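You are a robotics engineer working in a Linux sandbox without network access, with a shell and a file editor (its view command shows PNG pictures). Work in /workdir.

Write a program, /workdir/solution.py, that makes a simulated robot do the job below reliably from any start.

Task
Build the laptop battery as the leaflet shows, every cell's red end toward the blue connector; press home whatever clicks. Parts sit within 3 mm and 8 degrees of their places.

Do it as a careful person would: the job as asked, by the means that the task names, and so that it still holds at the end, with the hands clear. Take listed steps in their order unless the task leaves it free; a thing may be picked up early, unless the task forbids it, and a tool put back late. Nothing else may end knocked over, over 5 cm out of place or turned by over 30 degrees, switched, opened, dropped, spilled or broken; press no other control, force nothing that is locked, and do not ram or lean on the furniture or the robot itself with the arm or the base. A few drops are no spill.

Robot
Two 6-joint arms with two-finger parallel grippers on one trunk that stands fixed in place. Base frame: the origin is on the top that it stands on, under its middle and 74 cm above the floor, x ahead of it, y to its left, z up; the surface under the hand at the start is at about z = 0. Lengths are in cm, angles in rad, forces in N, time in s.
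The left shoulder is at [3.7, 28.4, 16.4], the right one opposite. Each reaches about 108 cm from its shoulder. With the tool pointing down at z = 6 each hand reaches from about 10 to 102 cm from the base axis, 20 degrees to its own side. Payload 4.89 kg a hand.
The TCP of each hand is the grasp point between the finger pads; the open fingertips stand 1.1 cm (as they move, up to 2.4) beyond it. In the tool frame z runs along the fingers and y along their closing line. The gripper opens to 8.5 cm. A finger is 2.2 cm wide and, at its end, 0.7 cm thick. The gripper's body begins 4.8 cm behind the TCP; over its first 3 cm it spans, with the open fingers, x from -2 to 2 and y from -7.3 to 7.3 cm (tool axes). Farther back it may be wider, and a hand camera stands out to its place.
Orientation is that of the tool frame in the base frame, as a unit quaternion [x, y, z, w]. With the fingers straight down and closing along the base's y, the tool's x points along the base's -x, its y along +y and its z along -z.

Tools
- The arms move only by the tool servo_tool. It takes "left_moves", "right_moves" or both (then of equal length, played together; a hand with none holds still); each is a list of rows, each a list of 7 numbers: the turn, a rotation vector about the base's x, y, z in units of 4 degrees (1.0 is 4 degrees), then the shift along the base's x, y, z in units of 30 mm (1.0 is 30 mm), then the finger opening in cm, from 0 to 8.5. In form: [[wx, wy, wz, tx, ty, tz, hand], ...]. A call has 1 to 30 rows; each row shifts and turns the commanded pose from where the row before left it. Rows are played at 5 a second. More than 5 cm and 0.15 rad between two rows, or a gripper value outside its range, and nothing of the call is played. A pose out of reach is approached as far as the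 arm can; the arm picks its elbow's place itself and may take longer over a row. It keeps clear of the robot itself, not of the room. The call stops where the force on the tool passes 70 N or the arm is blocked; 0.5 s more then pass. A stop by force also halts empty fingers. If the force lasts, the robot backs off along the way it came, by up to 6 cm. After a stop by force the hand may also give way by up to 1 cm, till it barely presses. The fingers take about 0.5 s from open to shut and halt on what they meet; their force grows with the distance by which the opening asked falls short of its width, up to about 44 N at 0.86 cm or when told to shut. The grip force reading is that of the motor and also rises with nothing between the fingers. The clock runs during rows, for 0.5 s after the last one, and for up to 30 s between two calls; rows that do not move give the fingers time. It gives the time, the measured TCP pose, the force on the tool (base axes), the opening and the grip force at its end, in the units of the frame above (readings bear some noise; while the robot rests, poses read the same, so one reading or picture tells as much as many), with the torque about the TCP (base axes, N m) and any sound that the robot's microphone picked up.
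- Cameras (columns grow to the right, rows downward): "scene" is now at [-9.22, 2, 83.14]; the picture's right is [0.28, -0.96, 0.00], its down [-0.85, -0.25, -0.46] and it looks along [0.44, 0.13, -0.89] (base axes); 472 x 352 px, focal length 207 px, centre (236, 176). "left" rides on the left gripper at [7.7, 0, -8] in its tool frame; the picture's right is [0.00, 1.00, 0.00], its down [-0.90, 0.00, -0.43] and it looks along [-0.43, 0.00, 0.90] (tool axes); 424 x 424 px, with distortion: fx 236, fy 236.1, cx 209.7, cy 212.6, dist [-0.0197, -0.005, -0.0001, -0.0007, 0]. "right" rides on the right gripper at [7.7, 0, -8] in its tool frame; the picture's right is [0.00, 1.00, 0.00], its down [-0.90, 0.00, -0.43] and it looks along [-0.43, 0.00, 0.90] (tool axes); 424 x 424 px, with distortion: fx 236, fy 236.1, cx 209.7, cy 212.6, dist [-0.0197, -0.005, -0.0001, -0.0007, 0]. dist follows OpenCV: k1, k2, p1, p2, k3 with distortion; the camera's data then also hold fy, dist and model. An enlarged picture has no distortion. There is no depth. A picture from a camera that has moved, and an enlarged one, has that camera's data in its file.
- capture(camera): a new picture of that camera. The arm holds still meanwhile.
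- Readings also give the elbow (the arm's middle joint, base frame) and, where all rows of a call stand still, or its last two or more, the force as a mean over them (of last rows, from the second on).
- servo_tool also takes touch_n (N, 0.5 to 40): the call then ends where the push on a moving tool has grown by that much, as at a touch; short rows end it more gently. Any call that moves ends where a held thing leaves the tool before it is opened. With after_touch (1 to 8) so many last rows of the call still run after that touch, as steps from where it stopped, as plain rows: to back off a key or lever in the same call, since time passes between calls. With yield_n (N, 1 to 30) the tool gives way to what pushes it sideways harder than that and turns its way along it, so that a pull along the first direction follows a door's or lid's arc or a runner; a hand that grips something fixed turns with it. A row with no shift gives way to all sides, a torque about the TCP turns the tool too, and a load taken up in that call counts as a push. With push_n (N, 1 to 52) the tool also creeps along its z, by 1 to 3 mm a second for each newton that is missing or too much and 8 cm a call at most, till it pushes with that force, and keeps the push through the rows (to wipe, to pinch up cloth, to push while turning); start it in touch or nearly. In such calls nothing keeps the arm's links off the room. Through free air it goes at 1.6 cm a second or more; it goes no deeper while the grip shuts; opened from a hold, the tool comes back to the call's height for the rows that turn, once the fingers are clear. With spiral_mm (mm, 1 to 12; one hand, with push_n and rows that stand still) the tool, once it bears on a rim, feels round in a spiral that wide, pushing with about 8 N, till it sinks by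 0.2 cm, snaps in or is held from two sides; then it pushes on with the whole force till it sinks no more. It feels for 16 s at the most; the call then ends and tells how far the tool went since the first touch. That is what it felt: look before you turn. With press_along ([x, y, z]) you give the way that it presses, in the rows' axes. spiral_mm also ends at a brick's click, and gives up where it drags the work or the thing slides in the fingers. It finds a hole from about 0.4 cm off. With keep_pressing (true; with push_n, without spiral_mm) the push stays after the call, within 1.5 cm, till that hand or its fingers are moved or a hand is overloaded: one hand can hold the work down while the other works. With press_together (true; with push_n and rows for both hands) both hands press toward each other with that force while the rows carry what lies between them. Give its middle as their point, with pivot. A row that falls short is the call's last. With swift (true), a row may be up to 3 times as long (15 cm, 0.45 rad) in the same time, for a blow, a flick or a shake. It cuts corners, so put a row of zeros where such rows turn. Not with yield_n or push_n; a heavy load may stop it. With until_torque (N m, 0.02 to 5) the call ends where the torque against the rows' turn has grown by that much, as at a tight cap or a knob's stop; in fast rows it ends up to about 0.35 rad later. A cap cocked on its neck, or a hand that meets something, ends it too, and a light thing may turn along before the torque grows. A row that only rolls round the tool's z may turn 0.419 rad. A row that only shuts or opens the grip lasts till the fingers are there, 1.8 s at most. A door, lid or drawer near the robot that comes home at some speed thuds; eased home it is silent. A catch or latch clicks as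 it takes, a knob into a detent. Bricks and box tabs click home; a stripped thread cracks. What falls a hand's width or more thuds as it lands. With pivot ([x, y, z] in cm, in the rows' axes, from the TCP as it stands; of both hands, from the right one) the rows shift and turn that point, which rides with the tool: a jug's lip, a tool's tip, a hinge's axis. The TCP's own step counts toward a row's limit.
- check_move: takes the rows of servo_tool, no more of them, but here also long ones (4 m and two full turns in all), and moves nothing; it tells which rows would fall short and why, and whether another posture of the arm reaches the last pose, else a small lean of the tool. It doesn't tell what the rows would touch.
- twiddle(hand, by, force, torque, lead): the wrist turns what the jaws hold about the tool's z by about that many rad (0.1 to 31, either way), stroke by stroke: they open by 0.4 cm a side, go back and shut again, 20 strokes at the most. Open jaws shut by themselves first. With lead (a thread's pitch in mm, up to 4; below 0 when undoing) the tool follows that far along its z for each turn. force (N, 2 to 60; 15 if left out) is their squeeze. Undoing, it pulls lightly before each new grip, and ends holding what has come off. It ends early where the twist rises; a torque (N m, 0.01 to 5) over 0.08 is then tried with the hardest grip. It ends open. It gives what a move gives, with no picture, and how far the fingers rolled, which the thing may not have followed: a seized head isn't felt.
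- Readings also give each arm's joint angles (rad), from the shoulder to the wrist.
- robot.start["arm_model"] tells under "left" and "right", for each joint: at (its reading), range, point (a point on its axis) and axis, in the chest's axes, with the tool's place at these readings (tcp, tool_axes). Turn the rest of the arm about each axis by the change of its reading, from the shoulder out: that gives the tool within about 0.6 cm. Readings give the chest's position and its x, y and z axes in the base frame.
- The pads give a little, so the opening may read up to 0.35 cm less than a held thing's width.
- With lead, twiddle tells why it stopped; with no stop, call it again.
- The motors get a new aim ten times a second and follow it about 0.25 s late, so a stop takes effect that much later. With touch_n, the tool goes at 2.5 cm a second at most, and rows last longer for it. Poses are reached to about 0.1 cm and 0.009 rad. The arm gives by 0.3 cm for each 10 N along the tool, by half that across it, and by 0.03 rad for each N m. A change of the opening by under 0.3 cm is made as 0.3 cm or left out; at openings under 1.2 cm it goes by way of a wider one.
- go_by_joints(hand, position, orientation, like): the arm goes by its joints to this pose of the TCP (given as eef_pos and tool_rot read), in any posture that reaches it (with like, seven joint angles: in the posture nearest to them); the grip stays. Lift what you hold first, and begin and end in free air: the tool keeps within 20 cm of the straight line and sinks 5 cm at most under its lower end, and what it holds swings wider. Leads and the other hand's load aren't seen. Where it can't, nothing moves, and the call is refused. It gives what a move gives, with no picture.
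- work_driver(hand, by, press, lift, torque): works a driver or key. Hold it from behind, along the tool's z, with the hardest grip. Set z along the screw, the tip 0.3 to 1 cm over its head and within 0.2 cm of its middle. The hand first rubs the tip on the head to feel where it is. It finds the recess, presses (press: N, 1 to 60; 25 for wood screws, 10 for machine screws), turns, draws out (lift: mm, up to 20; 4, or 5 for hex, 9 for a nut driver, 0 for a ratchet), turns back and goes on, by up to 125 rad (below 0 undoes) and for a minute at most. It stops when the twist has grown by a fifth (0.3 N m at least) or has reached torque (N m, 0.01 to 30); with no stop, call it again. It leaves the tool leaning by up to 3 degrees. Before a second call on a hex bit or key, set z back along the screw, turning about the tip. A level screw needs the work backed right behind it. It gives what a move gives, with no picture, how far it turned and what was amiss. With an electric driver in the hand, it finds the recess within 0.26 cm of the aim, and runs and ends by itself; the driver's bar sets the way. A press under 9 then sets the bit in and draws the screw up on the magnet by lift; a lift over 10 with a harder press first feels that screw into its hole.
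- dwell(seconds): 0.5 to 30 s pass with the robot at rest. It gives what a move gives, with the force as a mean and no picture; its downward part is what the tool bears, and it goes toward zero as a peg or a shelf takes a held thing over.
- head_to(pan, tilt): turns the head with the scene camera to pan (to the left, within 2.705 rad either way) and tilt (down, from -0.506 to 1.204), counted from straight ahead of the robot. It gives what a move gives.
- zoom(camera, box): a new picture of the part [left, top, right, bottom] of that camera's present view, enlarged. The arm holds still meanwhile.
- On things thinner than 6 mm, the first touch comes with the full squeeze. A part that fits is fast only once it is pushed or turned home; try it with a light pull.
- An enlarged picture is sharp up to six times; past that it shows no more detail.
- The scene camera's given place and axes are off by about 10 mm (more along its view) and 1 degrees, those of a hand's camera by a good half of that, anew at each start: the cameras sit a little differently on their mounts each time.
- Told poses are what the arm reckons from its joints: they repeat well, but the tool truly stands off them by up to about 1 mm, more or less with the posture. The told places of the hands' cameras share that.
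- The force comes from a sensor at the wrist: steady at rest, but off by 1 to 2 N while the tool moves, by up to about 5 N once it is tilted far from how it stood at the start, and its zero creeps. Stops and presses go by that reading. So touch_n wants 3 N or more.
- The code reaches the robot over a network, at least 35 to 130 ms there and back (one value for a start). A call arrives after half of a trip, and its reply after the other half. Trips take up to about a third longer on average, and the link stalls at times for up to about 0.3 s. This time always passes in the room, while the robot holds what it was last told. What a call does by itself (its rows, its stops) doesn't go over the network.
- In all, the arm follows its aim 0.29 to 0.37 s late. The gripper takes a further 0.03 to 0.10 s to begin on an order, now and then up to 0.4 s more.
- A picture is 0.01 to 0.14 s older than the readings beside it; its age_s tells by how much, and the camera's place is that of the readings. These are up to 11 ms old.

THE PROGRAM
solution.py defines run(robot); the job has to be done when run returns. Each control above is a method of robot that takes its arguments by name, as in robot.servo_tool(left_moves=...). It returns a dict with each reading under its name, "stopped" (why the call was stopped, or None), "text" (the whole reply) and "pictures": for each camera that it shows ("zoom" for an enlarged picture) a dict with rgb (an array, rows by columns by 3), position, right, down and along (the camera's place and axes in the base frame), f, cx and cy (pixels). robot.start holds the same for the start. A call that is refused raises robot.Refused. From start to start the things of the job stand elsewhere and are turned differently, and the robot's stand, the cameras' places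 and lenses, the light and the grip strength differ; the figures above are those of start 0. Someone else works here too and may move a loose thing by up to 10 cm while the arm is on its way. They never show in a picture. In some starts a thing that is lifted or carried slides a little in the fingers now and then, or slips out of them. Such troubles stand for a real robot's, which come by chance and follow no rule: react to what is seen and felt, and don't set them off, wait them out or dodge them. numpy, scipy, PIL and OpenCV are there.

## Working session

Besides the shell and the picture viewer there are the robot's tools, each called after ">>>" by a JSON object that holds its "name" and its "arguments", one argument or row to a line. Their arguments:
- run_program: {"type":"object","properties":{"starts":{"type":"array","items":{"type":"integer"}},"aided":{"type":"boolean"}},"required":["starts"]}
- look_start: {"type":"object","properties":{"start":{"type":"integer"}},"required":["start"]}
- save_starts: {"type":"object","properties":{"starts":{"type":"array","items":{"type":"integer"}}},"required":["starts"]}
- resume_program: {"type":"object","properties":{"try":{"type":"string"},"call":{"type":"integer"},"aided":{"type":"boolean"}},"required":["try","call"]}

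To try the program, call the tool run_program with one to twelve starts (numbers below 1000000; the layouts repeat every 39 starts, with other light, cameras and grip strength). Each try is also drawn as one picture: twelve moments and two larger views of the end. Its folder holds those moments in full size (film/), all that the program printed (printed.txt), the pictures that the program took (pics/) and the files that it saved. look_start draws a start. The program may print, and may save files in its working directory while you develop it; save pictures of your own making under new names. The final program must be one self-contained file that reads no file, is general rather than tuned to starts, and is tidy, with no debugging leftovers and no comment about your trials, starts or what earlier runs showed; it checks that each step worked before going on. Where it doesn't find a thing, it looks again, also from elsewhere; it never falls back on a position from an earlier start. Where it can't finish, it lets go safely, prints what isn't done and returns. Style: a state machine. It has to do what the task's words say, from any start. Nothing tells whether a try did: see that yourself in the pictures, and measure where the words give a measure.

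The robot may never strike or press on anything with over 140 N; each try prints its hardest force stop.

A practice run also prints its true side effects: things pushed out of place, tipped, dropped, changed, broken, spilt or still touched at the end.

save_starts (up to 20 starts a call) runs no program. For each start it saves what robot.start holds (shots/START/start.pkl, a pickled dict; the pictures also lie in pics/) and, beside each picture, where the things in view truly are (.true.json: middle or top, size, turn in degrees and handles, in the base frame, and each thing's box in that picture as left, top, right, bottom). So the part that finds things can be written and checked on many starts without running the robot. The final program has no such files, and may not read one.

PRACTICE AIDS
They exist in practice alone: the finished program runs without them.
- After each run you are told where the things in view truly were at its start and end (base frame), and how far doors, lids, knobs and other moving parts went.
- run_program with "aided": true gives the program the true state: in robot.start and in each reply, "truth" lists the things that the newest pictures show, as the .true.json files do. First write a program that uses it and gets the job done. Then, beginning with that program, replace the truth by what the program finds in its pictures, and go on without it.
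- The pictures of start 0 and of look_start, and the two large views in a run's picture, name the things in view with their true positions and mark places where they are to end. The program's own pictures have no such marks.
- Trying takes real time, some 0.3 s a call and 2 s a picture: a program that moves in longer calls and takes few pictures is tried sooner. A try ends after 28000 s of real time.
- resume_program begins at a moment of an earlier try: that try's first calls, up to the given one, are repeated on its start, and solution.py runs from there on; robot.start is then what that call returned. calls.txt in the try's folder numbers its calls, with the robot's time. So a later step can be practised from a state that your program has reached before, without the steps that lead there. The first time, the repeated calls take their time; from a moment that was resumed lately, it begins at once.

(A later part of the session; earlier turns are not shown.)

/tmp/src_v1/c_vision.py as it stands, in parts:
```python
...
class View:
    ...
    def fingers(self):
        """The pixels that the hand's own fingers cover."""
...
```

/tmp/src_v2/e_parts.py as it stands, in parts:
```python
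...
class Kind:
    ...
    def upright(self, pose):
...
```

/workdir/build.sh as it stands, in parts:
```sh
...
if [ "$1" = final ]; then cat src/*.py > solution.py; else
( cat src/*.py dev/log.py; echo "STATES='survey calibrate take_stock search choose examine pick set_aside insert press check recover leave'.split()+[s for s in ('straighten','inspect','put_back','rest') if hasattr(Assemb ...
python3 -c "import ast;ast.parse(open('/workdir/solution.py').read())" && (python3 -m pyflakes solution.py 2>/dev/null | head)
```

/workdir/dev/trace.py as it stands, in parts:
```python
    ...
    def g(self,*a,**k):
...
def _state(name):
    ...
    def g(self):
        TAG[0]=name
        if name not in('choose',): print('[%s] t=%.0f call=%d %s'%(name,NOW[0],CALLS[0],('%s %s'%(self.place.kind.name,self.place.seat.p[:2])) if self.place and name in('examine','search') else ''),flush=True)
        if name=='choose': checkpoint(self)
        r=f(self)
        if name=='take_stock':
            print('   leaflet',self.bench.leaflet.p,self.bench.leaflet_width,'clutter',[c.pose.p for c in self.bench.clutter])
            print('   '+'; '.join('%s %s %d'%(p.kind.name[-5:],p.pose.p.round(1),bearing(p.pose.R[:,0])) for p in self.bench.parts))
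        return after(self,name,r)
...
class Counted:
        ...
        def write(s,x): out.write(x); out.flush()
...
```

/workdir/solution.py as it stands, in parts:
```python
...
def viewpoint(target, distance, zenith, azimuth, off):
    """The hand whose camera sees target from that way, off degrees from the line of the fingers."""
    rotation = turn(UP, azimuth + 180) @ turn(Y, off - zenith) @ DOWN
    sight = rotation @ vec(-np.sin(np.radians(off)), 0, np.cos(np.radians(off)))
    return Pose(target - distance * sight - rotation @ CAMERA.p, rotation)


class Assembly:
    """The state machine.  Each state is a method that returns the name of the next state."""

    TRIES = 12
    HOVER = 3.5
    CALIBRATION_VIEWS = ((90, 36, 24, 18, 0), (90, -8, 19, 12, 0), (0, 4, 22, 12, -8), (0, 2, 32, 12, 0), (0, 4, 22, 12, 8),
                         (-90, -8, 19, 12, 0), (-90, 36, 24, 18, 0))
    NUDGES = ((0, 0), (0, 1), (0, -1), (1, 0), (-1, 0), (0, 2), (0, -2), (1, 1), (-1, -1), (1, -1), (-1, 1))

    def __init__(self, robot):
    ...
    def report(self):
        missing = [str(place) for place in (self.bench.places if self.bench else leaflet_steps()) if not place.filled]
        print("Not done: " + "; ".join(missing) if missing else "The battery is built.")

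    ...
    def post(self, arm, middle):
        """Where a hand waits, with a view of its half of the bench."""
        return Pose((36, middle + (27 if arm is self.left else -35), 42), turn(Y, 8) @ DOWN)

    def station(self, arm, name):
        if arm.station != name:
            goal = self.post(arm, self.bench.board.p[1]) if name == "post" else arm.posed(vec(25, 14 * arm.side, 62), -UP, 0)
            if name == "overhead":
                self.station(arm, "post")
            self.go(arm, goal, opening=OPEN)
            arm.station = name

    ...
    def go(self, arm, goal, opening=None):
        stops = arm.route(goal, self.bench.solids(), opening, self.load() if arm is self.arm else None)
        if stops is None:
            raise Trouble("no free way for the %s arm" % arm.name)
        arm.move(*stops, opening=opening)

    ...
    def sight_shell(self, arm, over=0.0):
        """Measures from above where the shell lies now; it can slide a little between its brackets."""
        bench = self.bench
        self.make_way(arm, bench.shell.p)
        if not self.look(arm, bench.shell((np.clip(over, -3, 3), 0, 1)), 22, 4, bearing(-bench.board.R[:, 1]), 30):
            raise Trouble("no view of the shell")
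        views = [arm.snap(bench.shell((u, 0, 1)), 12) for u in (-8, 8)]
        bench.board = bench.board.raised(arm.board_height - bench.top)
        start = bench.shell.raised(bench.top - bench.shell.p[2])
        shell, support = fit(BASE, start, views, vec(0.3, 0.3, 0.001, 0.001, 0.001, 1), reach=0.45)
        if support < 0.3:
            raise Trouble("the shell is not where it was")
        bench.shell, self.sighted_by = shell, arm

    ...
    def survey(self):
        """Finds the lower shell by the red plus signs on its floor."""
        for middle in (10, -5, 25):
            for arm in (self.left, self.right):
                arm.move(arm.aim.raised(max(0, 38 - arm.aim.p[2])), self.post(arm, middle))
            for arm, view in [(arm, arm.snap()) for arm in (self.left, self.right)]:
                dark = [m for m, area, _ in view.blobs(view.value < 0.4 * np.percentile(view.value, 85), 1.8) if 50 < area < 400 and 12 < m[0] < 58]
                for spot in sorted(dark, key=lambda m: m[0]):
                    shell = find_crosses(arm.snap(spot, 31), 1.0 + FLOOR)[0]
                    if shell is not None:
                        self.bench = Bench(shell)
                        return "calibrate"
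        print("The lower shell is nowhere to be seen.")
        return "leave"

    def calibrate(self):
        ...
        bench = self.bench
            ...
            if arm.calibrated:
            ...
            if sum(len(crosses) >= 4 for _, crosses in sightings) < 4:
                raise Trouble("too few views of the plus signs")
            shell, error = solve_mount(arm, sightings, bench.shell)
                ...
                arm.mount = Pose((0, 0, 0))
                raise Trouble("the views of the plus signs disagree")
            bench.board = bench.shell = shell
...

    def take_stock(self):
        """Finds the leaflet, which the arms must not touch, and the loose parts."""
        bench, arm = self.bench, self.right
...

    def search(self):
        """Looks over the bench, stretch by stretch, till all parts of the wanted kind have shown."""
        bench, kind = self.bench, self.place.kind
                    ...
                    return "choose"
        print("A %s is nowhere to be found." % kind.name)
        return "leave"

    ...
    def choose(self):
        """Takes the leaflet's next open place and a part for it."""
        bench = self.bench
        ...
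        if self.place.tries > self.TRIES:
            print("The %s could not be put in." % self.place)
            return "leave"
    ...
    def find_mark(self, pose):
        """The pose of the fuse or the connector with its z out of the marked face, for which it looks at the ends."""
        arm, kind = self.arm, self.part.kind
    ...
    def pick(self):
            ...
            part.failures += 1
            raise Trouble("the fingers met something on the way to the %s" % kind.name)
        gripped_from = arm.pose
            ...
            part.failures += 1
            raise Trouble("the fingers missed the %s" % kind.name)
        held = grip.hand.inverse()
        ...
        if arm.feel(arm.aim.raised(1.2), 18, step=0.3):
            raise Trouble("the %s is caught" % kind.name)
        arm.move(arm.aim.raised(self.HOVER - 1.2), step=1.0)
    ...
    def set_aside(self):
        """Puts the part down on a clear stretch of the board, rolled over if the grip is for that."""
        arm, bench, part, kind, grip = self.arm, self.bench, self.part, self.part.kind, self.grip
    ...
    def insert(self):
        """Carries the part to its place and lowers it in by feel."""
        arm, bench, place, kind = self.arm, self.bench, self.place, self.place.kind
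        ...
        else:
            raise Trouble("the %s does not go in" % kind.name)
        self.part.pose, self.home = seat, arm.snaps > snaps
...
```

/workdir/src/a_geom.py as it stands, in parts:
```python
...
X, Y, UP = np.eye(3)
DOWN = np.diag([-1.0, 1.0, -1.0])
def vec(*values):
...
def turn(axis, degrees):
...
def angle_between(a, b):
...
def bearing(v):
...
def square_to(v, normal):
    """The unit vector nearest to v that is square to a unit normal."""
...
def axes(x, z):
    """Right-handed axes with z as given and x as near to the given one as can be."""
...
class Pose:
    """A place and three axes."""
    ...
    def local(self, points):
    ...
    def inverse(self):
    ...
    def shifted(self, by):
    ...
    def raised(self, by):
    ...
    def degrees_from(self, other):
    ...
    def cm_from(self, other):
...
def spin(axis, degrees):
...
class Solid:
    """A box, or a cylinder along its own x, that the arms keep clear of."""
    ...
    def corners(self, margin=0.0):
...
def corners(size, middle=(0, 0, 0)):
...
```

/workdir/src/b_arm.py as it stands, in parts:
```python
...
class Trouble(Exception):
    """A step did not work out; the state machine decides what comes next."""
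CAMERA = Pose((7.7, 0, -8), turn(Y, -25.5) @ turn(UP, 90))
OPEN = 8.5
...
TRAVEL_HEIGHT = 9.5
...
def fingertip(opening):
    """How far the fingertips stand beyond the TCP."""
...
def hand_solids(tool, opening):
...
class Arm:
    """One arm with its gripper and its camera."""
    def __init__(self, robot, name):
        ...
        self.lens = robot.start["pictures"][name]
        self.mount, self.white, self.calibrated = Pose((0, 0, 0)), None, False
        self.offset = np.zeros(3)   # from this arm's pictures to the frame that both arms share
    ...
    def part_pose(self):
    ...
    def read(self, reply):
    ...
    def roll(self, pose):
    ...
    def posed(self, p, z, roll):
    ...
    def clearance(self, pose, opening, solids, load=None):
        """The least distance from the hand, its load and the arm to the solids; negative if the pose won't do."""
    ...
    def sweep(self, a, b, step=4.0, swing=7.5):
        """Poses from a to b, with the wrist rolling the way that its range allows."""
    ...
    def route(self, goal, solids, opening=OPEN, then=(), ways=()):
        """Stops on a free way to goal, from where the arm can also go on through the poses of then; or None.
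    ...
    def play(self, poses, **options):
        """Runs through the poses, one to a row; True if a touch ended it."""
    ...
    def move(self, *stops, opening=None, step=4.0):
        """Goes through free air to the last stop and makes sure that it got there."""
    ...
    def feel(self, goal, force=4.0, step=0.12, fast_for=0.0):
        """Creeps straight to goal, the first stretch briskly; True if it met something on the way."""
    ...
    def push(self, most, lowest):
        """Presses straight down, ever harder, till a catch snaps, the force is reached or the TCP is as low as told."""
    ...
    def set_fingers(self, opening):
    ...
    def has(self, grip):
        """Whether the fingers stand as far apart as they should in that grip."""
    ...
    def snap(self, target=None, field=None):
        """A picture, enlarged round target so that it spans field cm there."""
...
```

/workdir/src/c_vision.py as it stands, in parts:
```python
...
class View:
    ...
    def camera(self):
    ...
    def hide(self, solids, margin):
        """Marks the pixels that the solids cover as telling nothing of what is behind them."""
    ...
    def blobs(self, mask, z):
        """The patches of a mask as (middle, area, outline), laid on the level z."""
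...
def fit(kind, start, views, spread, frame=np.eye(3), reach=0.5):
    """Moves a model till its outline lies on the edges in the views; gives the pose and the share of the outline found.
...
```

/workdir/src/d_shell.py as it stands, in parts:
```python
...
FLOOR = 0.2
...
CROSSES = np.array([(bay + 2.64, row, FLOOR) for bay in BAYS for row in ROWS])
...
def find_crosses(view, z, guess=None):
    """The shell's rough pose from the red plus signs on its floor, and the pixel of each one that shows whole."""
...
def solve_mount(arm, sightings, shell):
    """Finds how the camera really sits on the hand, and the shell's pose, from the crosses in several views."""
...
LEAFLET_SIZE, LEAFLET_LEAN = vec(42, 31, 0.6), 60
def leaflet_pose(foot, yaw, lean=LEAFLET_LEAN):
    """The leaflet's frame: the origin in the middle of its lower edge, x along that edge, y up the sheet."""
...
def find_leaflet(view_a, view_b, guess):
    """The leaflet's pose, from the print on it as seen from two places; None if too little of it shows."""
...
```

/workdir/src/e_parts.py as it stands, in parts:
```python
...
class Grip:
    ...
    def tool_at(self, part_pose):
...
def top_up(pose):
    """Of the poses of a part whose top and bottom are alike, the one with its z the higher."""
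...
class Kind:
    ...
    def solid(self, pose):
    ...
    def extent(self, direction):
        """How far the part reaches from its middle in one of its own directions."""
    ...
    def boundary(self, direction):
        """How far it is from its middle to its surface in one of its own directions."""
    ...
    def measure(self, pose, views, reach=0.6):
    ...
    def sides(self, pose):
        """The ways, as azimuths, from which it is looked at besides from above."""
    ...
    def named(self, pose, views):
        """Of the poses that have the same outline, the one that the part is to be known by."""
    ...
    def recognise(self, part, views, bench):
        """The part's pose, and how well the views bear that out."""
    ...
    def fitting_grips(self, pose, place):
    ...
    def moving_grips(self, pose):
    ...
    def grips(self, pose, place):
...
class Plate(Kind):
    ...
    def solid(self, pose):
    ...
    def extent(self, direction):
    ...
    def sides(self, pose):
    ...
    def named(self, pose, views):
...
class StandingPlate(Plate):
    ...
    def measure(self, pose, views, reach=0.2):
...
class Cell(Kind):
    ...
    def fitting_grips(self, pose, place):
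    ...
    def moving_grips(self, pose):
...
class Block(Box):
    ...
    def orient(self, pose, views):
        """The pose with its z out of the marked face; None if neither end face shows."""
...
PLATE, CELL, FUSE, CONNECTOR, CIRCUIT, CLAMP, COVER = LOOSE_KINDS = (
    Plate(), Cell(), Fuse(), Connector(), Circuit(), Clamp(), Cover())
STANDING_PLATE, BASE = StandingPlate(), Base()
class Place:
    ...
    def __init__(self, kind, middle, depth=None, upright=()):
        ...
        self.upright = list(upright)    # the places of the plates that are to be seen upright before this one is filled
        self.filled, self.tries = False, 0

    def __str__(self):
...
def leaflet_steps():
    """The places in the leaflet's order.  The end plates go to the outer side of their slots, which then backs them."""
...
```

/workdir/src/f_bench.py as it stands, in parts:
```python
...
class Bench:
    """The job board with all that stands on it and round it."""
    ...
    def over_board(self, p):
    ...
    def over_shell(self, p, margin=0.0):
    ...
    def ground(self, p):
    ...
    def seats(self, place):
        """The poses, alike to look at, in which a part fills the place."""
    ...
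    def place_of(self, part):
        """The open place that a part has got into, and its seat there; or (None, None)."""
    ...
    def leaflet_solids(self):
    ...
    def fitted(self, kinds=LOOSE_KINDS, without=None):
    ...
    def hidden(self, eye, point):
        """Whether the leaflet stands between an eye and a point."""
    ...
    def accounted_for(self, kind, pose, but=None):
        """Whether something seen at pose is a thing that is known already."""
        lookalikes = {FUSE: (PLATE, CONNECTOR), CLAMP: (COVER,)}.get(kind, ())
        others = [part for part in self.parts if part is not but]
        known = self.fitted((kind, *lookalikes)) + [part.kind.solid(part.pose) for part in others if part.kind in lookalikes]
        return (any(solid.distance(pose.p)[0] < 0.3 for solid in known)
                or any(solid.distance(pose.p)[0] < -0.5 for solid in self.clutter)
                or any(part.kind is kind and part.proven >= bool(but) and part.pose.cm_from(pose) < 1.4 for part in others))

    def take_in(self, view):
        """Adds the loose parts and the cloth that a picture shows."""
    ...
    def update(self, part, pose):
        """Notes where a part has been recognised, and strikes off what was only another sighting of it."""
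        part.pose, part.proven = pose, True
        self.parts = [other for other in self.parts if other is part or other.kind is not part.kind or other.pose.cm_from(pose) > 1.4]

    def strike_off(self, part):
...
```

```bash
cd /workdir && python3 - <<'E'
def sub(path, old, new):
    s=open(path).read(); assert s.count(old)==1, (path, old[:60], s.count(old))
    open(path,'w').write(s.replace(old,new))
F='src/f_bench.py'
sub(F,'''        """Whether something seen at pose is a thing that is known already."""
''','''        """Whether something seen at pose is a thing that is known already, other than the part given."""
''')
sub(F,'''        return (any(solid.distance(pose.p)[0] < 0.3 for solid in known)''','''        near = 1.4 if but is None else min(1.4, but.pose.cm_from(pose))
        return (any(solid.distance(pose.p)[0] < 0.3 for solid in known)''')
sub(F,"part.kind is kind and part.proven >= bool(but) and part.pose.cm_from(pose) < 1.4 for part in others","part.kind is kind and part.pose.cm_from(pose) < near for part in others")
sub(F,"other.pose.cm_from(pose) > 1.4]","other.pose.cm_from(pose) > 1]")
E
cat > src/g_task.py <<'E'


# ---------------------------------------------------------------- the job

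HOVER = 3.5
LANE = 5.3


def viewpoint(target, distance, zenith, azimuth, off):
    """The hand whose camera sees target from that way, off degrees from the line of the fingers."""
    rotation = turn(UP, azimuth + 180) @ turn(Y, off - zenith) @ DOWN
    sight = rotation @ vec(-np.sin(np.radians(off)), 0, np.cos(np.radians(off)))
    return Pose(target - distance * sight - rotation @ CAMERA.p, rotation)


def backed_off(tool, distance):
    """The hand drawn back from a grip: upward, within the plane of the pads."""
    return tool.shifted(distance * square_to(UP, tool.R[:, 1]))


def shut_tips(point, across):
    """The hand that stands with its shut fingertips on a point, their breadth along across."""
    return Pose(point + UP * fingertip(0), axes(across, -UP))


class Crew:
    """Both arms at the bench: how they get about, look at things and handle them."""

    def __init__(self, robot):
        self.arms = self.left, self.right = Arm(robot, "left"), Arm(robot, "right")
        self.bases = [Solid(Pose(arm.base * (1, 1, 0), turn(Y, 90)), (44, 16, 16), cylinder=True) for arm in self.arms]
        self.bench = None
        self.arm = self.part = self.place = None    # the arm at work, its part, and the place that is being filled

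    def other(self, arm):
        return self.right if arm is self.left else self.left

    def things(self, arm, without=None):
        """What the arm has to keep clear of, the floor aside."""
        other = self.other(arm)
        hand = [] if other.station else hand_solids(other.pose, other.width)
        return self.bench.things(self.part if arm.grip else without) + hand

    def solids(self, arm):
        return self.bench.floor() + self.things(arm)

    # getting about

    def go(self, arm, goal, opening=OPEN):
        stops = arm.route(goal, self.solids(arm), opening)
        if stops is None:
            raise Trouble("no free way for the %s arm" % arm.name)
        arm.move(*stops, opening=opening)

    def post(self, arm, middle):
        """Where a hand waits, with a view of its half of the bench."""
        return Pose((36, middle + (27 if arm is self.left else -35), 42), turn(Y, 8) @ DOWN)

    def to_post(self, arm):
        if arm.station != "post":
            self.go(arm, self.post(arm, self.bench.board.p[1]))
            arm.station = "post"

    def make_way(self, arm, target):
        """Puts the other arm where it leaves room for this one to work at target: at its post, or else overhead."""
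        other = self.other(arm)
        wanted = "overhead" if other.side * (target[1] - self.bench.board.p[1]) > 14 else "post"
        if arm.station == "overhead":
            self.to_post(other)
            self.to_post(arm)
        if other.station == wanted or other.station and arm.grip:
            return
        if other.station == "overhead":
            self.to_post(arm)
        self.to_post(other)
        if wanted == "overhead":
            self.to_post(arm)
            self.go(other, other.posed(vec(25, 14 * other.side, 62), -UP, 0))
            other.station = "overhead"

    def low_route(self, arm, goal, by_lane=False, then=()):
        """A way for the held part that keeps low, and off the shell if asked, so that little comes of it if it slips."""
        shell = self.bench.shell
        here, there = (shell.local(tool(arm.grip.held.p)) for tool in (arm.aim, goal))
        bends = []
        if by_lane and not self.bench.over_shell(arm.part_pose.p):
            lane = LANE if here[1] > 3 else -LANE
            bends = [(np.clip(here[0], -15.5, 15.5), lane), (there[0], lane)]
        ways = []
        for gap in (3.4, 4.2):
            height = max(there[2], gap + arm.grip.kind.extent((goal @ arm.grip.held).R[2]))
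            over = [goal.shifted(shell.R @ (vec(u, v, height) - there)) for u, v in (*bends, there[:2])]
            ways.append([arm.aim.raised(max(0, height - here[2])), *over, goal])
        return arm.route(goal, self.solids(arm), then=then, ways=ways)

    # looking

    def look(self, arm, target, distance=19, zenith=6, azimuth=180, leeway=180, apart=()):
        """Brings the camera to where it sees target from about that way, and from another than the views of apart do."""
        options = [(abs(swing) / 45 + (far - 1) * 5 + abs(off - zenith) / 10 + abs(steeper) / 8,
                    viewpoint(target, distance * far, zenith + steeper, azimuth + swing, off))
                   for far, swing, steeper, off in product((1, 1.4, 2), range(-150, 181, 30), (0, 14, -12), (6, 22, 38))
                   if abs(swing) <= leeway and zenith + steeper >= 0]
        solids, asked = self.solids(arm), 0
        for _, goal in sorted(options, key=lambda option: option[0]):
            eye = goal(CAMERA.p)
            if asked > 24 or self.bench.hidden(eye, target) or any(angle_between(eye - target, v.camera.p - target) < 22 for v in apart):
                continue
            if arm.clearance(goal, OPEN, solids + self.bases, arm.load) > 1.2:
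                asked += 1
                stops = arm.route(goal, solids)
                if stops:
                    arm.move(*stops, opening=OPEN)
                    return True
        return False

    def sight_shell(self, arm):
        """Measures from above its ends where the shell lies now; it can slide a little between its brackets."""
        bench = self.bench
        if bench.sighted:
            return
        self.make_way(arm, bench.shell.p)
        views = []
        for end in sorted(bench.shell([(-10, 0, 1), (10, 0, 1)]), key=lambda end: np.linalg.norm(end - arm.aim.p)):
            if not self.look(arm, end, 19, 3, bearing(-bench.board.R[:, 1]), 60):
                raise Trouble("no view of the shell")
            view = arm.snap(end, 12)
            view.hide(bench.fitted(), 0.12)
            view.hide([part.kind.solid(arm.part_pose if arm.grip and part is self.part else part.pose) for part in bench.parts], 0.12)
            views.append(view)
        shell, support = fit(BASE, bench.shell, views, vec(0.3, 0.3, 0.001, 0.001, 0.001, 1), reach=0.45)
        if support < 0.3:
            raise Trouble("the shell is not where it was")
        bench.shell, bench.sighted = shell, True

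    def look_closely(self):
        """Views of the part from above and from its sides; none if the arm can't get there."""
        arm, part, kind = self.arm, self.part, self.part.kind
        twist, views = (-15, 0, 15)[self.place.tries % 3], []
        for zenith, azimuth, leeway in [(6, 180, 180)] + [(35, side + twist, kind.leeway) for side in kind.sides(part.pose)]:
            if not self.look(arm, part.pose.p, max(19, 0.85 * kind.field), zenith, azimuth, leeway, views):
                return []
            views.append(arm.snap(part.pose.p, kind.field + (2 if part.proven else 4)))
        return views

    def find_mark(self, pose, views):
        """The pose of the fuse or the connector with its z out of the marked face, for which it looks at the ends."""
        arm, kind = self.arm, self.part.kind
        for sign in sorted((1, -1), key=lambda s: s * pose.R[0, 2]):
            if kind.orient(pose, views) is None and self.look(arm, pose.p, 19, 38, bearing(sign * pose.R[:, 2]), 30):
                views.append(arm.snap(pose.p, kind.field))
        return kind.named(pose, views)

    # taking hold and letting go

    def seat_for(self, grip):
        """Of the seat's poses that look alike, the one that suits the grip best, and what speaks against it; or None."""
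        arm, bench, options = self.arm, self.bench, []
        for seat in bench.seats(self.place):
            tool = grip.tool_at(seat)
            if arm.clearance(tool.raised(0.3), grip.width + 1, bench.floor() + bench.leaflet_solids()) > 0.2:
                room = arm.clearance(tool, grip.width, bench.fitted((PLATE,)))
                options.append((seat, abs(arm.roll(tool)) / 240 + 4 * max(0, 0.45 - room)))
        return min(options, key=lambda option: option[1], default=None)

    def make_room(self, grip, floor, things):
        """Sets how wide the fingers open for a grip, and gives the room that they then have; 0 if they have none."""
        arm = self.arm
        for slack in grip.kind.slacks:
            grip.opening = min(OPEN, grip.width + slack)
            grip.grounded = grip.flush and arm.clearance(grip.tool, grip.opening, floor + things) < 0.08
            tool = grip.tool.raised(0.3 * grip.grounded)
            if min(arm.clearance(tool, opening, floor) for opening in (grip.width, grip.opening)) < 0.05:
                continue
            room = min(arm.clearance(backed_off(tool, rise), grip.opening, things) for rise in (0, 1, HOVER))
            if room > 0.08:
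                return min(room, 0.5) - (grip.kind.slacks[0] - slack) / 8
        return 0

    def plan_grip(self, grips, without, passed_over=0):
        """The best of the grips that has room and is in reach, with the way to it; or None."""
        arm = self.arm
        floor, things = self.bench.floor(), self.things(arm, without) + self.bases
        options = []
        for cost, grip in sorted(((g.cost + abs(arm.roll(g.tool)) / 120, g) for g in grips), key=lambda option: option[0]):
            if len(options) > 16 or grip.tool.R[2, 2] > -0.62:
                continue
            if grip.purpose == "fit" and without is self.part:
                choice = self.seat_for(grip)
                if choice is None:
                    continue
                cost += choice[1]
            room = self.make_room(grip, floor, things)
            if room:
                options.append((cost - 3 * room, grip))
        options.sort(key=lambda option: option[0])
        first = min(passed_over, len(options) // 2)
        for _, grip in options[first:] + options[:first]:
            hover = backed_off(grip.tool, HOVER)
            grip.stops = arm.route(hover, self.solids(arm), grip.opening, then=[grip.tool, grip.tool.raised(HOVER)])
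            if grip.stops:
                return grip
        return None

    def aim_again(self, grip):
        """Corrects the grip by a look from just above the part, which somebody may also have moved meanwhile."""
        arm, part, kind = self.arm, self.part, self.part.kind
        pose, support = fit(kind, part.pose, [arm.snap(part.pose.p, kind.field)], vec(0.15, 0.15, 0.01, 0.1, 0.1, 3), reach=0.35)
        if support < 0.3 or pose.cm_from(part.pose) > 0.3:
            if part.doubted is None or part.doubted.cm_from(part.pose) > 0.2:
                part.doubted = part.pose
                raise Trouble("the %s seems to have moved" % kind.name)
            return
        if kind.size[0] > 10:
            pose = pose.shifted(-part.pose.local(pose.p)[0] * pose.R[:, 0])
        grip.part_pose, part.pose = pose @ part.pose.inverse() @ grip.part_pose, pose

    def take(self, grip):
        """Comes down from over the part, shuts the fingers on it, and notes where it sits in them."""
        arm, kind = self.arm, grip.kind
        arm.move(backed_off(grip.tool, 2.2), step=1.0)
        if grip.grounded:
            touched = arm.feel(grip.tool.raised(-0.25), 4, fast_for=1.5)
        else:
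            touched = arm.feel(grip.tool, 5, step=0.25, fast_for=1.0)
        if touched and arm.pose.p[2] - grip.tool.p[2] > (0.4 if grip.grounded else 0.2):
            raise Trouble("the fingers met something on the way to the %s" % kind.name)
        middle = arm.pose.local(grip.part_pose.p) * (1, 0, 1)
        if touched and grip.grounded:
            middle[2] = fingertip(grip.width) - kind.boundary(grip.part_pose.R[2])
            arm.play([arm.aim.raised(-0.06)])
        arm.set_fingers(0)
        if not arm.has(grip):
            raise Trouble("the fingers missed the %s" % kind.name)
        grip.held = Pose(middle, grip.held.R)

    def check_hold(self):
        """Sees whether the part has slid down in the fingers."""
        arm, grip = self.arm, self.arm.grip
        if not arm.has(grip):
            raise Trouble("the %s is no longer in the fingers" % grip.kind.name)
        views = [arm.snap(arm.part_pose.p, max(grip.kind.field, 9))]
        _, as_taken = fit(grip.kind, arm.part_pose, views, vec(0.03, 0.02, 0.03, 0.3, 1, 0.3), arm.pose.R, 0.15)
        pose, support = fit(grip.kind, arm.part_pose, views, vec(0.03, 0.02, 0.4, 0.3, 3, 0.3), arm.pose.R, 0.5)
        if support > max(0.4, as_taken + 0.12):
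            grip.held = arm.pose.inverse() @ pose

    def let_go(self, arm, opening):
        arm.grip = None
        arm.set_fingers(opening)
        arm.move(backed_off(arm.aim, 1.0), step=0.35)
        arm.move(backed_off(arm.aim, HOVER), step=1.5)

    def put_down(self, arm, fall):
        """Lowers the held part, by fall at the most, onto what is under it and leaves it there."""
        arm.feel(arm.aim.raised(-fall), 4, fast_for=fall - 1.1)
        arm.move(arm.aim.raised(0.08))
        self.part.pose = arm.part_pose
        self.let_go(arm, arm.grip.opening)

    def note_fall(self, pose):
        """Expects the part, which has left the fingers at pose, to lie below that."""
        bench, part = self.bench, self.part
        rest = bench.top + 0.6 if bench.over_shell(pose.p) else bench.ground(pose.p)
        part.pose, part.proven, part.pressed = pose.raised(min(0, rest + min(part.kind.size) / 2 - pose.p[2])), False, False
        bench.sighted = bench.sighted and not bench.over_shell(pose.p, 5)

    # fitting

    def feel_in(self, seat):
        """Lowers the part at and round its seat, going on from wherever it got lower, till it sinks in; False if never."""
        arm, bench, kind = self.arm, self.bench, self.place.kind
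        battery, opening = bench.battery(), arm.grip.width + kind.release
        drop = next(d for d in np.arange(0, 1.3, 0.05) if d > 1.1 or arm.clearance(arm.grip.tool_at(seat.raised(d)), opening, battery) > -0.03)
        drop = drop if drop > 0.18 and not kind.snaps else -0.1 - 0.04 * kind.gentle

        def gap_at(spot):
            along, across, around = spot * kind.steps
            goal = arm.grip.tool_at(seat.shifted(bench.shell.R @ vec(along, across, 0)) @ spin(UP, around))
            arm.move(arm.aim.raised(max(0, min(0.5, goal.p[2] + kind.entry + 0.3 - arm.aim.p[2]))), goal.raised(kind.entry + 0.3), step=0.7)
            if arm.feel(goal.raised(drop), kind.gentle):
                arm.play([arm.aim.raised(0.03)])
            return arm.pose.p[2] - goal.p[2]

        nudges = sorted(product(range(-3, 4), range(-3, 4), (0, 1, -1)), key=lambda n: np.linalg.norm(n * vec(1.1, 1, 1.9)))
        gaps, centre = {}, (0, 0, 0)
        while len(gaps) < 23:
            spot = next(spot for spot in (tuple(np.add(centre, nudge)) for nudge in nudges) if spot not in gaps)
            gaps[spot] = gap_at(spot)
            if self.snapped or gaps[spot] < max(kind.caught, drop + 0.15):
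                return True
            if gaps[spot] < gaps[centre] - 0.12:
                centre = spot
        lowest = min(gaps, key=gaps.get)
        return gaps[lowest] < min(max(gaps.values()) - 0.12, kind.caught + 0.4) and gap_at(lowest) < gaps[lowest] + 0.08

    @property
    def snapped(self):
        """Whether a catch has been heard to take for the place that is being filled."""
        return self.place.kind.snaps and self.left.snaps + self.right.snaps > self.place.snaps_before

    def height_under(self, tips):
        """How much higher than expected the shut fingertips meet the part."""
        self.arm.move(tips.raised(min(self.arm.aim.p[2] - tips.p[2] + 0.7, 2.5)), step=0.7)
        self.arm.feel(tips.raised(-0.7), 5, fast_for=self.arm.aim.p[2] - tips.p[2] - 0.8)
        return self.arm.pose.p[2] - tips.p[2]


class Assembly(Crew):
    """The state machine.  Each state is a method that returns the name of the next state."""

    TRIES, SETBACKS = 16, 80
    CALIBRATION_VIEWS = ((90, 36, 24, 18, 0), (90, -8, 19, 12, 0), (0, 4, 22, 12, -8), (0, 2, 32, 12, 0), (0, 4, 22, 12, 8),
                         (-90, -8, 19, 12, 0), (-90, 36, 24, 18, 0))

    def __init__(self, robot):
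        super().__init__(robot)
        self.troubles = (Trouble, robot.Refused, ArithmeticError, ValueError, RuntimeError, cv2.error)
        self.setbacks = 0
        self.grip = None        # the grip that is planned
        self.lost = None        # where a part was last expected in vain
        self.heights = []       # how much too high the part that was put in last stands, at each point felt

    def run(self):
        state = "survey"
        while state != "end":
            try:
                state = getattr(self, state)()
            except self.troubles as trouble:
                print("%s: %s" % (state, trouble))
                self.setbacks += 1
                state = "end" if self.setbacks > self.SETBACKS + 4 else "leave" if self.setbacks > self.SETBACKS else "recover"
        missing = [str(place) for place in (self.bench.places if self.bench else leaflet_steps()) if not place.filled]
        print("Not done: " + "; ".join(missing) if missing else "The battery is built.")

    # getting to know the bench

    def survey(self):
        """Finds the lower shell by the red plus signs on its floor."""
        for middle in (10, -5, 25):
            for arm in self.arms:
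                arm.move(arm.aim.raised(max(0, 38 - arm.aim.p[2])), self.post(arm, middle))
            for arm, view in [(arm, arm.snap()) for arm in self.arms]:
                dark = view.blobs(view.value < 0.4 * np.percentile(view.value, 85), 1.8)
                for spot in sorted((m for m, area, _ in dark if 50 < area < 400 and 12 < m[0] < 58), key=lambda m: m[0]):
                    shell = find_crosses(arm.snap(spot, 31), 1.0 + FLOOR)[0]
                    if shell is not None:
                        self.bench = Bench(shell)
                        return "calibrate"
        print("The lower shell is nowhere to be seen.")
        return "leave"

    def calibrate(self):
        """Finds how each camera sits on its hand, from the plus signs seen from several ways, and makes the arms agree."""
        bench = self.bench
        near = bearing(-bench.shell.R[:, 1])
        for arm in self.arms:
            if arm.calibrated:
                continue
            self.make_way(arm, bench.shell.p)
            target, sightings, solids = bench.shell(CROSSES.mean(axis=0) - X), [], self.solids(arm)
            for swing, zenith, distance, off, aside in self.CALIBRATION_VIEWS:
                goal = viewpoint(target + aside * bench.shell.R[:, 0], distance, zenith, near + swing, off)
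                stops = arm.clearance(goal, OPEN, solids) > 0.8 and arm.route(goal, solids)
                if stops:
                    arm.move(*stops, opening=OPEN)
                    view = arm.snap(target, 22)
                    sightings.append((view, find_crosses(view, bench.top + FLOOR, bench.shell)[1]))
            if sum(len(crosses) >= 4 for _, crosses in sightings) < 4:
                raise Trouble("too few views of the plus signs")
            shell, error = solve_mount(arm, sightings, bench.shell)
            if error > 0.06:
                arm.mount = Pose((0, 0, 0))
                raise Trouble("the views of the plus signs disagree")
            if self.other(arm).calibrated:
                arm.offset = bench.shell.p - shell.p
                arm.snap()
            else:
                bench.board = bench.shell = shell
            arm.calibrated = True
        return "take_stock"

    def take_stock(self):
        """Finds the leaflet, which the arms must not touch, and the loose parts."""
        bench, arm = self.bench, self.right
        self.make_way(arm, bench.shell.p)
        views = []
        for u in (-8, 7):
            self.go(arm, Pose(bench.board((u, 1, 27)), turn(UP, bearing(bench.board.R[:, 1])) @ turn(Y, -8) @ DOWN))
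            views.append(arm.snap())
        leaflet = find_leaflet(*views, leaflet_pose(bench.board((2, 17, -1)), bearing(bench.board.R[:, 0])))
        if leaflet is not None:
            bench.leaflet, bench.leaflet_width = leaflet, LEAFLET_SIZE[0] + 1
        bench.take_in(arm.snap(bench.board((23, -3, 1)), 19))
        self.to_post(arm)
        for arm, u in product((self.right, self.left), (10, 37)):
            bench.take_in(arm.snap(bench.board((-arm.side * u, 3, 0)), 44))
        return "choose"

    def search(self):
        """Looks over the bench, stretch by stretch, till all parts of the wanted kind have shown."""
        bench, kind = self.bench, self.place.kind
        slants = ((8, 180), (30, 240), (30, 120))
        stretches = [bench.board((u, v, 0)) for u in (0, 22, -22, 44, -44) for v in (-6, 14, -22)]
        looks = []
        if self.lost is not None:
            stretches.sort(key=lambda stretch: np.linalg.norm(stretch - self.lost))
            looks, self.lost = [(slant, self.lost) for slant in slants], None
        for (zenith, azimuth), target in looks + list(product(slants, stretches)):
            arm = self.left if bench.board.local(target)[0] < -13 else self.right
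            self.make_way(arm, target)
            if self.look(arm, target, 30, zenith, azimuth):
                bench.take_in(arm.snap(target, 28))
            if bench.wanted(kind) <= 0:
                return "choose"
        if bench.rejected:
            bench.rejected = []
            return "choose"
        print("A %s is nowhere to be found." % kind.name)
        return "leave"

    # getting hold of a part

    def choose(self):
        """Takes the leaflet's next open place and a part for it."""
        bench = self.bench
        place = self.place = next((place for place in bench.places if not place.filled), None)
        if place is None:
            return "leave"
        if place.upright:
            return "inspect"
        if place.tries == 0:
            place.snaps_before = self.left.snaps + self.right.snaps
        place.tries += 1
        if place.tries > self.TRIES:
            print("The %s could not be put in." % place)
            return "leave"
        if bench.wanted(place.kind) > 0:
            return "search"
        self.part = min((part for part in bench.parts if part.kind is place.kind),
                        key=lambda part: (part.failures, not bench.over_shell(part.pose.p, 3), part.pose.cm_from(bench.shell)))
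        return "examine"

    def examine(self):
        """Measures the part from close by, and chooses the hand and the grip."""
        bench, part, kind = self.bench, self.part, self.part.kind
        on_left = part.pose.p[1] - bench.board.p[1] > (-14 if kind is CELL else 14)
        for self.arm in self.arms if on_left else self.arms[::-1]:
            if np.linalg.norm((part.pose.p - self.arm.base)[:2]) > 92:
                continue
            if not (kind is COVER and bench.over_shell(part.pose.p, 4)):
                self.sight_shell(self.arm)
            self.make_way(self.arm, part.pose.p)
            views = self.look_closely()
            if not views:
                continue
            pose, support = kind.recognise(part, views, bench)
            if support < (0.36 if bench.over_shell(pose.p) else 0.45):
                print("The %s is not where it was expected." % kind.name)
                bench.strike_off(part)
                self.lost = part.pose.p
                return "choose"
            bench.update(part, self.find_mark(pose, views) if isinstance(kind, Block) else pose)
            for neighbour in bench.neighbours(part):
                if neighbour.kind in (CELL, COVER):
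                    pose, support = neighbour.kind.measure(neighbour.pose, views)
                    neighbour.pose = pose if support > 0.5 else neighbour.pose
            place, seat = bench.place_of(part)
            if place and not part.pressed and kind is self.place.kind:
                place.snaps_before = self.place.snaps_before
                self.place, part.pose = place, seat
                return "press"
            fitting = kind is self.place.kind and bench.sighted
            self.grip = self.plan_grip(kind.grips(part.pose, self.place) if fitting else kind.moving_grips(part.pose), part, part.failures)
            if self.grip:
                return "pick"
        return "clear_way"

    def clear_way(self):
        """No grip has room: takes another part first, or moves a neighbour away, or drags this one into the open."""
        part = self.part
        part.failures += 1
        if part.failures == 1 or part.kind is not self.place.kind:
            return "choose"
        neighbours = [other for other in self.bench.neighbours(part) if other.kind not in (PLATE, CIRCUIT)]
        if neighbours and part.failures % 2 == 0:
            self.part = min(neighbours, key=lambda other: (other.failures, other.pose.cm_from(part.pose)))
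            return "examine"
        return "drag" if part.proven else "choose"

    def drag(self):
        """Draws the part along under the shut fingertips: into its seat if it is nearly there, else into the open."""
        bench, part, kind = self.bench, self.part, self.part.kind
        self.arm = arm = self.left if part.pose.p[1] - bench.board.p[1] > 14 else self.right
        self.make_way(arm, part.pose.p)
        things = self.things(arm, part) + self.bases
        walls = things + ([] if bench.over_board(part.pose.p) else bench.floor()[1:])
        body, seat = part.pose(kind.points), bench.place_of(part)[1]
        way = max((3 * turn(UP, degrees) @ X for degrees in range(0, 360, 20)),
                  key=lambda way: sum(min(wall.distance(body + share * way).min() for wall in walls) for share in (0.1, 0.3, 1)))
        way = way if seat is None else (seat.p - part.pose.p) * (1, 1, 0)
        top = part.pose.p + UP * kind.boundary(part.pose.R[2])
        options = [shut_tips(top, turn(UP, degrees) @ X) for degrees in range(0, 360, 15)]
        options = [(min(0.4, *(arm.clearance(tips.raised(0.1).shifted(share * way), 0, walls) for share in (0, 0.5, 1))), tips) for tips in options]
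        for room, tips in sorted(options, key=lambda option: abs(arm.roll(option[1])) / 600 - option[0]):
            stops = room > 0.03 and arm.route(tips.raised(2.5), self.solids(arm), 0, then=[tips, tips.shifted(way)])
            if stops:
                arm.move(*stops, opening=0)
                self.height_under(tips)
                bench.sighted = bench.sighted and not bench.over_shell(top, 5)
                part.pose, part.proven, part.pressed = part.pose.shifted(way / 2), False, False
                arm.play(arm.sweep(arm.aim, arm.aim.shifted(way), step=0.25), push_n=4)
                arm.aim = arm.pose
                arm.move(arm.aim.raised(HOVER), step=1.0)
                break
        return "choose"

    def pick(self):
        """Takes the part, from where it lies or from the other hand."""
        arm, part, grip = self.arm, self.part, self.grip
        giver = self.other(arm)
        arm.move(*grip.stops, opening=grip.opening)
        self.aim_again(grip)
        part.failures += 1
        self.take(grip)
        part.failures -= 1
        part.pressed, arm.grip = False, grip
        if giver.grip:
            opening, giver.grip = giver.grip.opening, None
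            giver.set_fingers(opening)
            giver.move(giver.aim.shifted(-2 * giver.aim.R[:, 2]), step=0.5)
            giver.move(giver.aim.shifted(-6 * giver.aim.R[:, 2]), step=1.5)
            self.to_post(giver)
        else:
            self.bench.sighted = self.bench.sighted and not self.bench.over_shell(part.pose.p, 1)
            if arm.feel(arm.aim.raised(1.2), 18, step=0.3):
                self.let_go(arm, grip.opening)
                raise Trouble("the %s is caught" % part.kind.name)
            arm.move(arm.aim.raised(1.8), step=1.0)
        return {"fit": "insert", "pass": "hand_over"}.get(grip.purpose, "set_aside")

    def hand_over(self):
        """Holds a slab that lay flat out to the other hand, which is to take it by its top."""
        giver, taker, bench, part, kind = self.arm, self.other(self.arm), self.bench, self.part, self.part.kind
        toward = giver.side * bench.board.R[:, 0]
        approach = turn(np.cross(toward, UP), 52) @ -UP
        solids, options = self.solids(giver) + self.bases, []
        for (u, v), sign in product(Bench.CLEARINGS, (1, -1)):
            tool = Pose((0, 0, 0), axes(sign * bench.board.R[:, 1], approach))
            tool = tool.shifted(bench.board((u, v, 4.6)) - tool(giver.grip.held.p))
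            takes = [grip.tool for grip in kind.fitting_grips(top_up(tool @ giver.grip.held), self.place)]
            if giver.clearance(tool, giver.width, solids, giver.load) > 1 and any(taker.clearance(t, 6, solids) > 1.5 for t in takes):
                options.append((tool.cm_from(giver.aim) / 15 + abs(giver.roll(tool)) / 90 + abs(u - 14) / 10, tool))
        options.sort(key=lambda option: option[0])
        stops = next(filter(None, (self.low_route(giver, tool) for _, tool in options[2 * part.failures:] or options)), None)
        part.failures += 1
        if stops is None:
            raise Trouble("no room to hand the %s over" % kind.name)
        giver.move(*stops, step=2.5)
        part.pose = top_up(giver.part_pose)
        self.to_post(taker)
        self.arm, views = taker, []
        for swing in (-25, 25):
            if self.look(taker, part.pose.p, 19, 60, bearing(toward) + swing, 30, views):
                views.append(taker.snap(part.pose.p, kind.field))
        part.pose, support = fit(kind, part.pose, views, vec(0.3, 0.2, 0.3, 6, 5, 2), giver.pose.R, 0.5)
        self.grip = self.plan_grip(kind.fitting_grips(part.pose, self.place), part) if support > 0.3 else None
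        if self.grip is None:
            raise Trouble("the other hand cannot take the %s" % kind.name)
        part.failures -= 1
        return "pick"

    def set_aside(self):
        """Puts the part down on a clear stretch of the board, rolled over if the grip is for that."""
        arm, bench, kind, grip = self.arm, self.bench, self.part.kind, self.arm.grip
        along = max(np.eye(3), key=lambda axis: (abs(axis @ grip.landing) < 0.75) * (axis @ kind.size))
        resting, floor, things = axes(along, -grip.landing).T, bench.floor(), self.things(arm) + self.bases
        options = []
        for (u, v), yaw in product(Bench.CLEARINGS, range(0, 360, 45)):
            pose = bench.board @ Pose((u, v, kind.extent(grip.landing)), turn(UP, yaw) @ resting)
            if arm.side * (pose.p[1] - bench.board.p[1]) > -14 and all(map(bench.over_board, pose(corners(kind.size + 1)))):
                room = min(solid.distance(pose(kind.points)).min() for solid in things)
                askew = abs(np.sin(np.radians(yaw)))
                cost = pose.cm_from(arm.pose) / 25 + abs(arm.roll(grip.tool_at(pose))) / 90 + 2 * askew - min(room, 4)
                options += [(cost, grip.tool_at(pose))] * (room > 0.8)
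        for _, tool in sorted(options, key=lambda option: option[0])[:60]:
            if arm.clearance(tool, grip.opening, things) > 0.6 and arm.clearance(tool.raised(0.3), grip.width, floor) > 0.1:
                stops = self.low_route(arm, tool.raised(3), then=[tool])
                if stops:
                    arm.move(*stops, step=2.5)
                    self.put_down(arm, 3.4)
                    return "examine" if kind is self.place.kind and grip.purpose == "roll" else "choose"
        self.put_down(arm, arm.part_pose.p[2] - bench.ground(arm.part_pose.p))
        raise Trouble("no room to put the %s aside" % kind.name)

    # putting it in

    def insert(self):
        """Carries the part to its place and lowers it in by feel."""
        arm, bench, part, kind = self.arm, self.bench, self.part, self.part.kind
        for _ in range(2):
            self.sight_shell(arm)
            seat = (self.seat_for(arm.grip) or [None])[0]
            stops = seat and self.low_route(arm, arm.grip.tool_at(seat).raised(kind.entry + 1.2), kind.size[0] < 10)
            if not stops:
                raise Trouble("no way to the place of the %s" % kind.name)
            arm.move(*stops, step=2.5)
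            self.check_hold()
            bench.sighted = False
            if self.feel_in(seat):
                part.pose = seat
                self.let_go(arm, arm.grip.width + kind.release)
                return "press"
            arm.move(arm.aim.raised(2), step=1.0)
            if kind is COVER:
                break
        part.failures += 1
        raise Trouble("the %s does not go in" % kind.name)

    def press(self):
        """Feels with shut fingers how high the part stands, and presses it home where it is made to snap or sits tight."""
        arm, part, kind = self.arm, self.part, self.part.kind
        across = part.pose.R @ np.cross(kind.closing, UP)
        self.heights = []
        for x in kind.press_points:
            top = part.pose((x, 0, kind.size[2] / 2))
            tips = min((shut_tips(top, sign * across) for sign in (1, -1)), key=lambda tips: abs(arm.roll(tips) - arm.roll(arm.aim) / 2))
            self.go(arm, tips.raised(2.5), 0)
            self.bench.sighted = False
            height = self.height_under(tips)
            force = 52 if kind.snaps and not self.snapped else 20 if height > 0.12 else 0
            if force and -0.4 < height < kind.caught + 0.25:
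                arm.push(force, tips.p[2] - 0.4)
                height = self.height_under(tips)
            self.heights.append(height)
            arm.move(tips.raised(2.5), step=1.0)
        part.pressed = True
        return "check"

    def check(self):
        """Judges whether the part is home: by its snap, by how high it stands, and by sight where it has play."""
        arm, bench, place, part, kind = self.arm, self.bench, self.place, self.part, self.part.kind
        home = all(abs(height) < 0.28 for height in self.heights)
        if kind.snaps:
            home = self.snapped
        elif home and kind is not CELL:
            twin = bench.shell.inverse() @ part.pose
            self.sight_shell(arm)
            seat = bench.shell @ twin
            if not self.look(arm, seat.p, 19, 3, bearing(-bench.board.R[:, 1]), 60):
                raise Trouble("no view of the %s" % kind.name)
            part.pose, support = fit(kind, seat, [arm.snap(seat.p, kind.field)], vec(0.3, 0.2, 0.01, 0.5, 0.5, 3), seat.R, 0.4)
            home = support > 0.35 and np.all(np.abs(seat.local(part.pose.p)) < (0.4 if kind is PLATE else 0.24)) and part.pose.degrees_from(seat) < 6
        if home:
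            place.filled = True
            bench.parts.remove(part)
        else:
            print("The %s is not home." % kind.name)
            part.proven = False
        return "choose"

    def inspect(self):
        """Looks along a contact plate in the shell to see whether it has come to lean."""
        self.arm = arm = self.right
        bench, plate = self.bench, self.place.upright.pop(0)
        self.sight_shell(arm)
        self.make_way(arm, bench.shell.p)
        seat = bench.seats(plate)[0]
        if self.look(arm, seat((0, -1.3, 0.5)), 17, 45, bearing(-bench.shell.R[:, 1]), 0):
            pose, support = STANDING_PLATE.measure(seat, [arm.snap(seat((0, -1.0, 0.6)), 5.5)])
            if support > 0.4 and angle_between(pose.R[:, 2], UP) > 4.5 and plate.straightenings < 4:
                self.grip = self.plan_grip(PLATE.fitting_grips(pose, plate), plate)
                if self.grip:
                    plate.straightenings += 1
                    self.place.upright.insert(0, plate)
                    return "straighten"
        return "choose"

    def straighten(self):
        """Takes the leaning plate by its ends and sets it upright in its slot."""
        arm, bench, grip = self.arm, self.bench, self.grip
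        seat = bench.seats(self.place.upright[0])[0]
        arm.move(*grip.stops, opening=grip.opening)
        bench.sighted = False
        self.take(grip)
        held = arm.pose @ grip.held
        goal = grip.tool_at(Pose(held.p + seat.R[:, 0] * -seat.local(held.p)[0], seat.R)).raised(0.04)
        arm.play(arm.sweep(arm.aim, goal, step=0.1, swing=2) + [goal] * 2, touch_n=12)
        self.let_go(arm, grip.width + PLATE.release)
        return "choose"

    # trouble and the end

    def recover(self):
        """Backs the hands off and sees what they still hold, so that the job can be taken up again from what is seen."""
        for arm in sorted(self.arms, key=lambda arm: arm.grip is not None):
            arm.aim = arm.pose
            if arm.grip:
                arm.set_fingers(0)
                if not arm.has(arm.grip):
                    self.note_fall(arm.part_pose)
                    arm.grip = None
            if arm.station is None and arm.pose.p[2] < TRAVEL_HEIGHT + 3:
                if arm.grip is None:
                    arm.set_fingers(max(arm.opening, arm.width + 0.6))
                arm.feel(backed_off(arm.aim, 2.5), 20, step=0.4)
        if self.bench is None:
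            return "survey"
        holder = next((arm for arm in self.arms if arm.grip), None)
        if holder:
            self.to_post(self.other(holder))
            self.arm = holder
            return "set_aside"
        return "choose" if self.place else "calibrate"

    def leave(self):
        """Puts down what is still held and takes both hands clear of the work."""
        if self.bench is not None:
            for arm in sorted(self.arms, key=lambda arm: (arm.grip is None, arm.station == "overhead")):
                if arm.grip:
                    self.put_down(arm, arm.part_pose.p[2] - self.bench.ground(arm.part_pose.p))
                self.to_post(arm)
        return "end"


def run(robot):
    Assembly(robot).run()
E
python3 - <<'E'
def sub(path, old, new):
    s=open(path).read(); assert s.count(old)==1, (path, old[:60], s.count(old))
    open(path,'w').write(s.replace(old,new))
sub('/workdir/src/e_parts.py','''        self.filled, self.tries = False, 0
''','''        self.filled, self.tries, self.straightenings = False, 0, 0
        self.snaps_before = 0           # how many snaps had been heard when it was begun
''')
E
```

```text
(no output)
```

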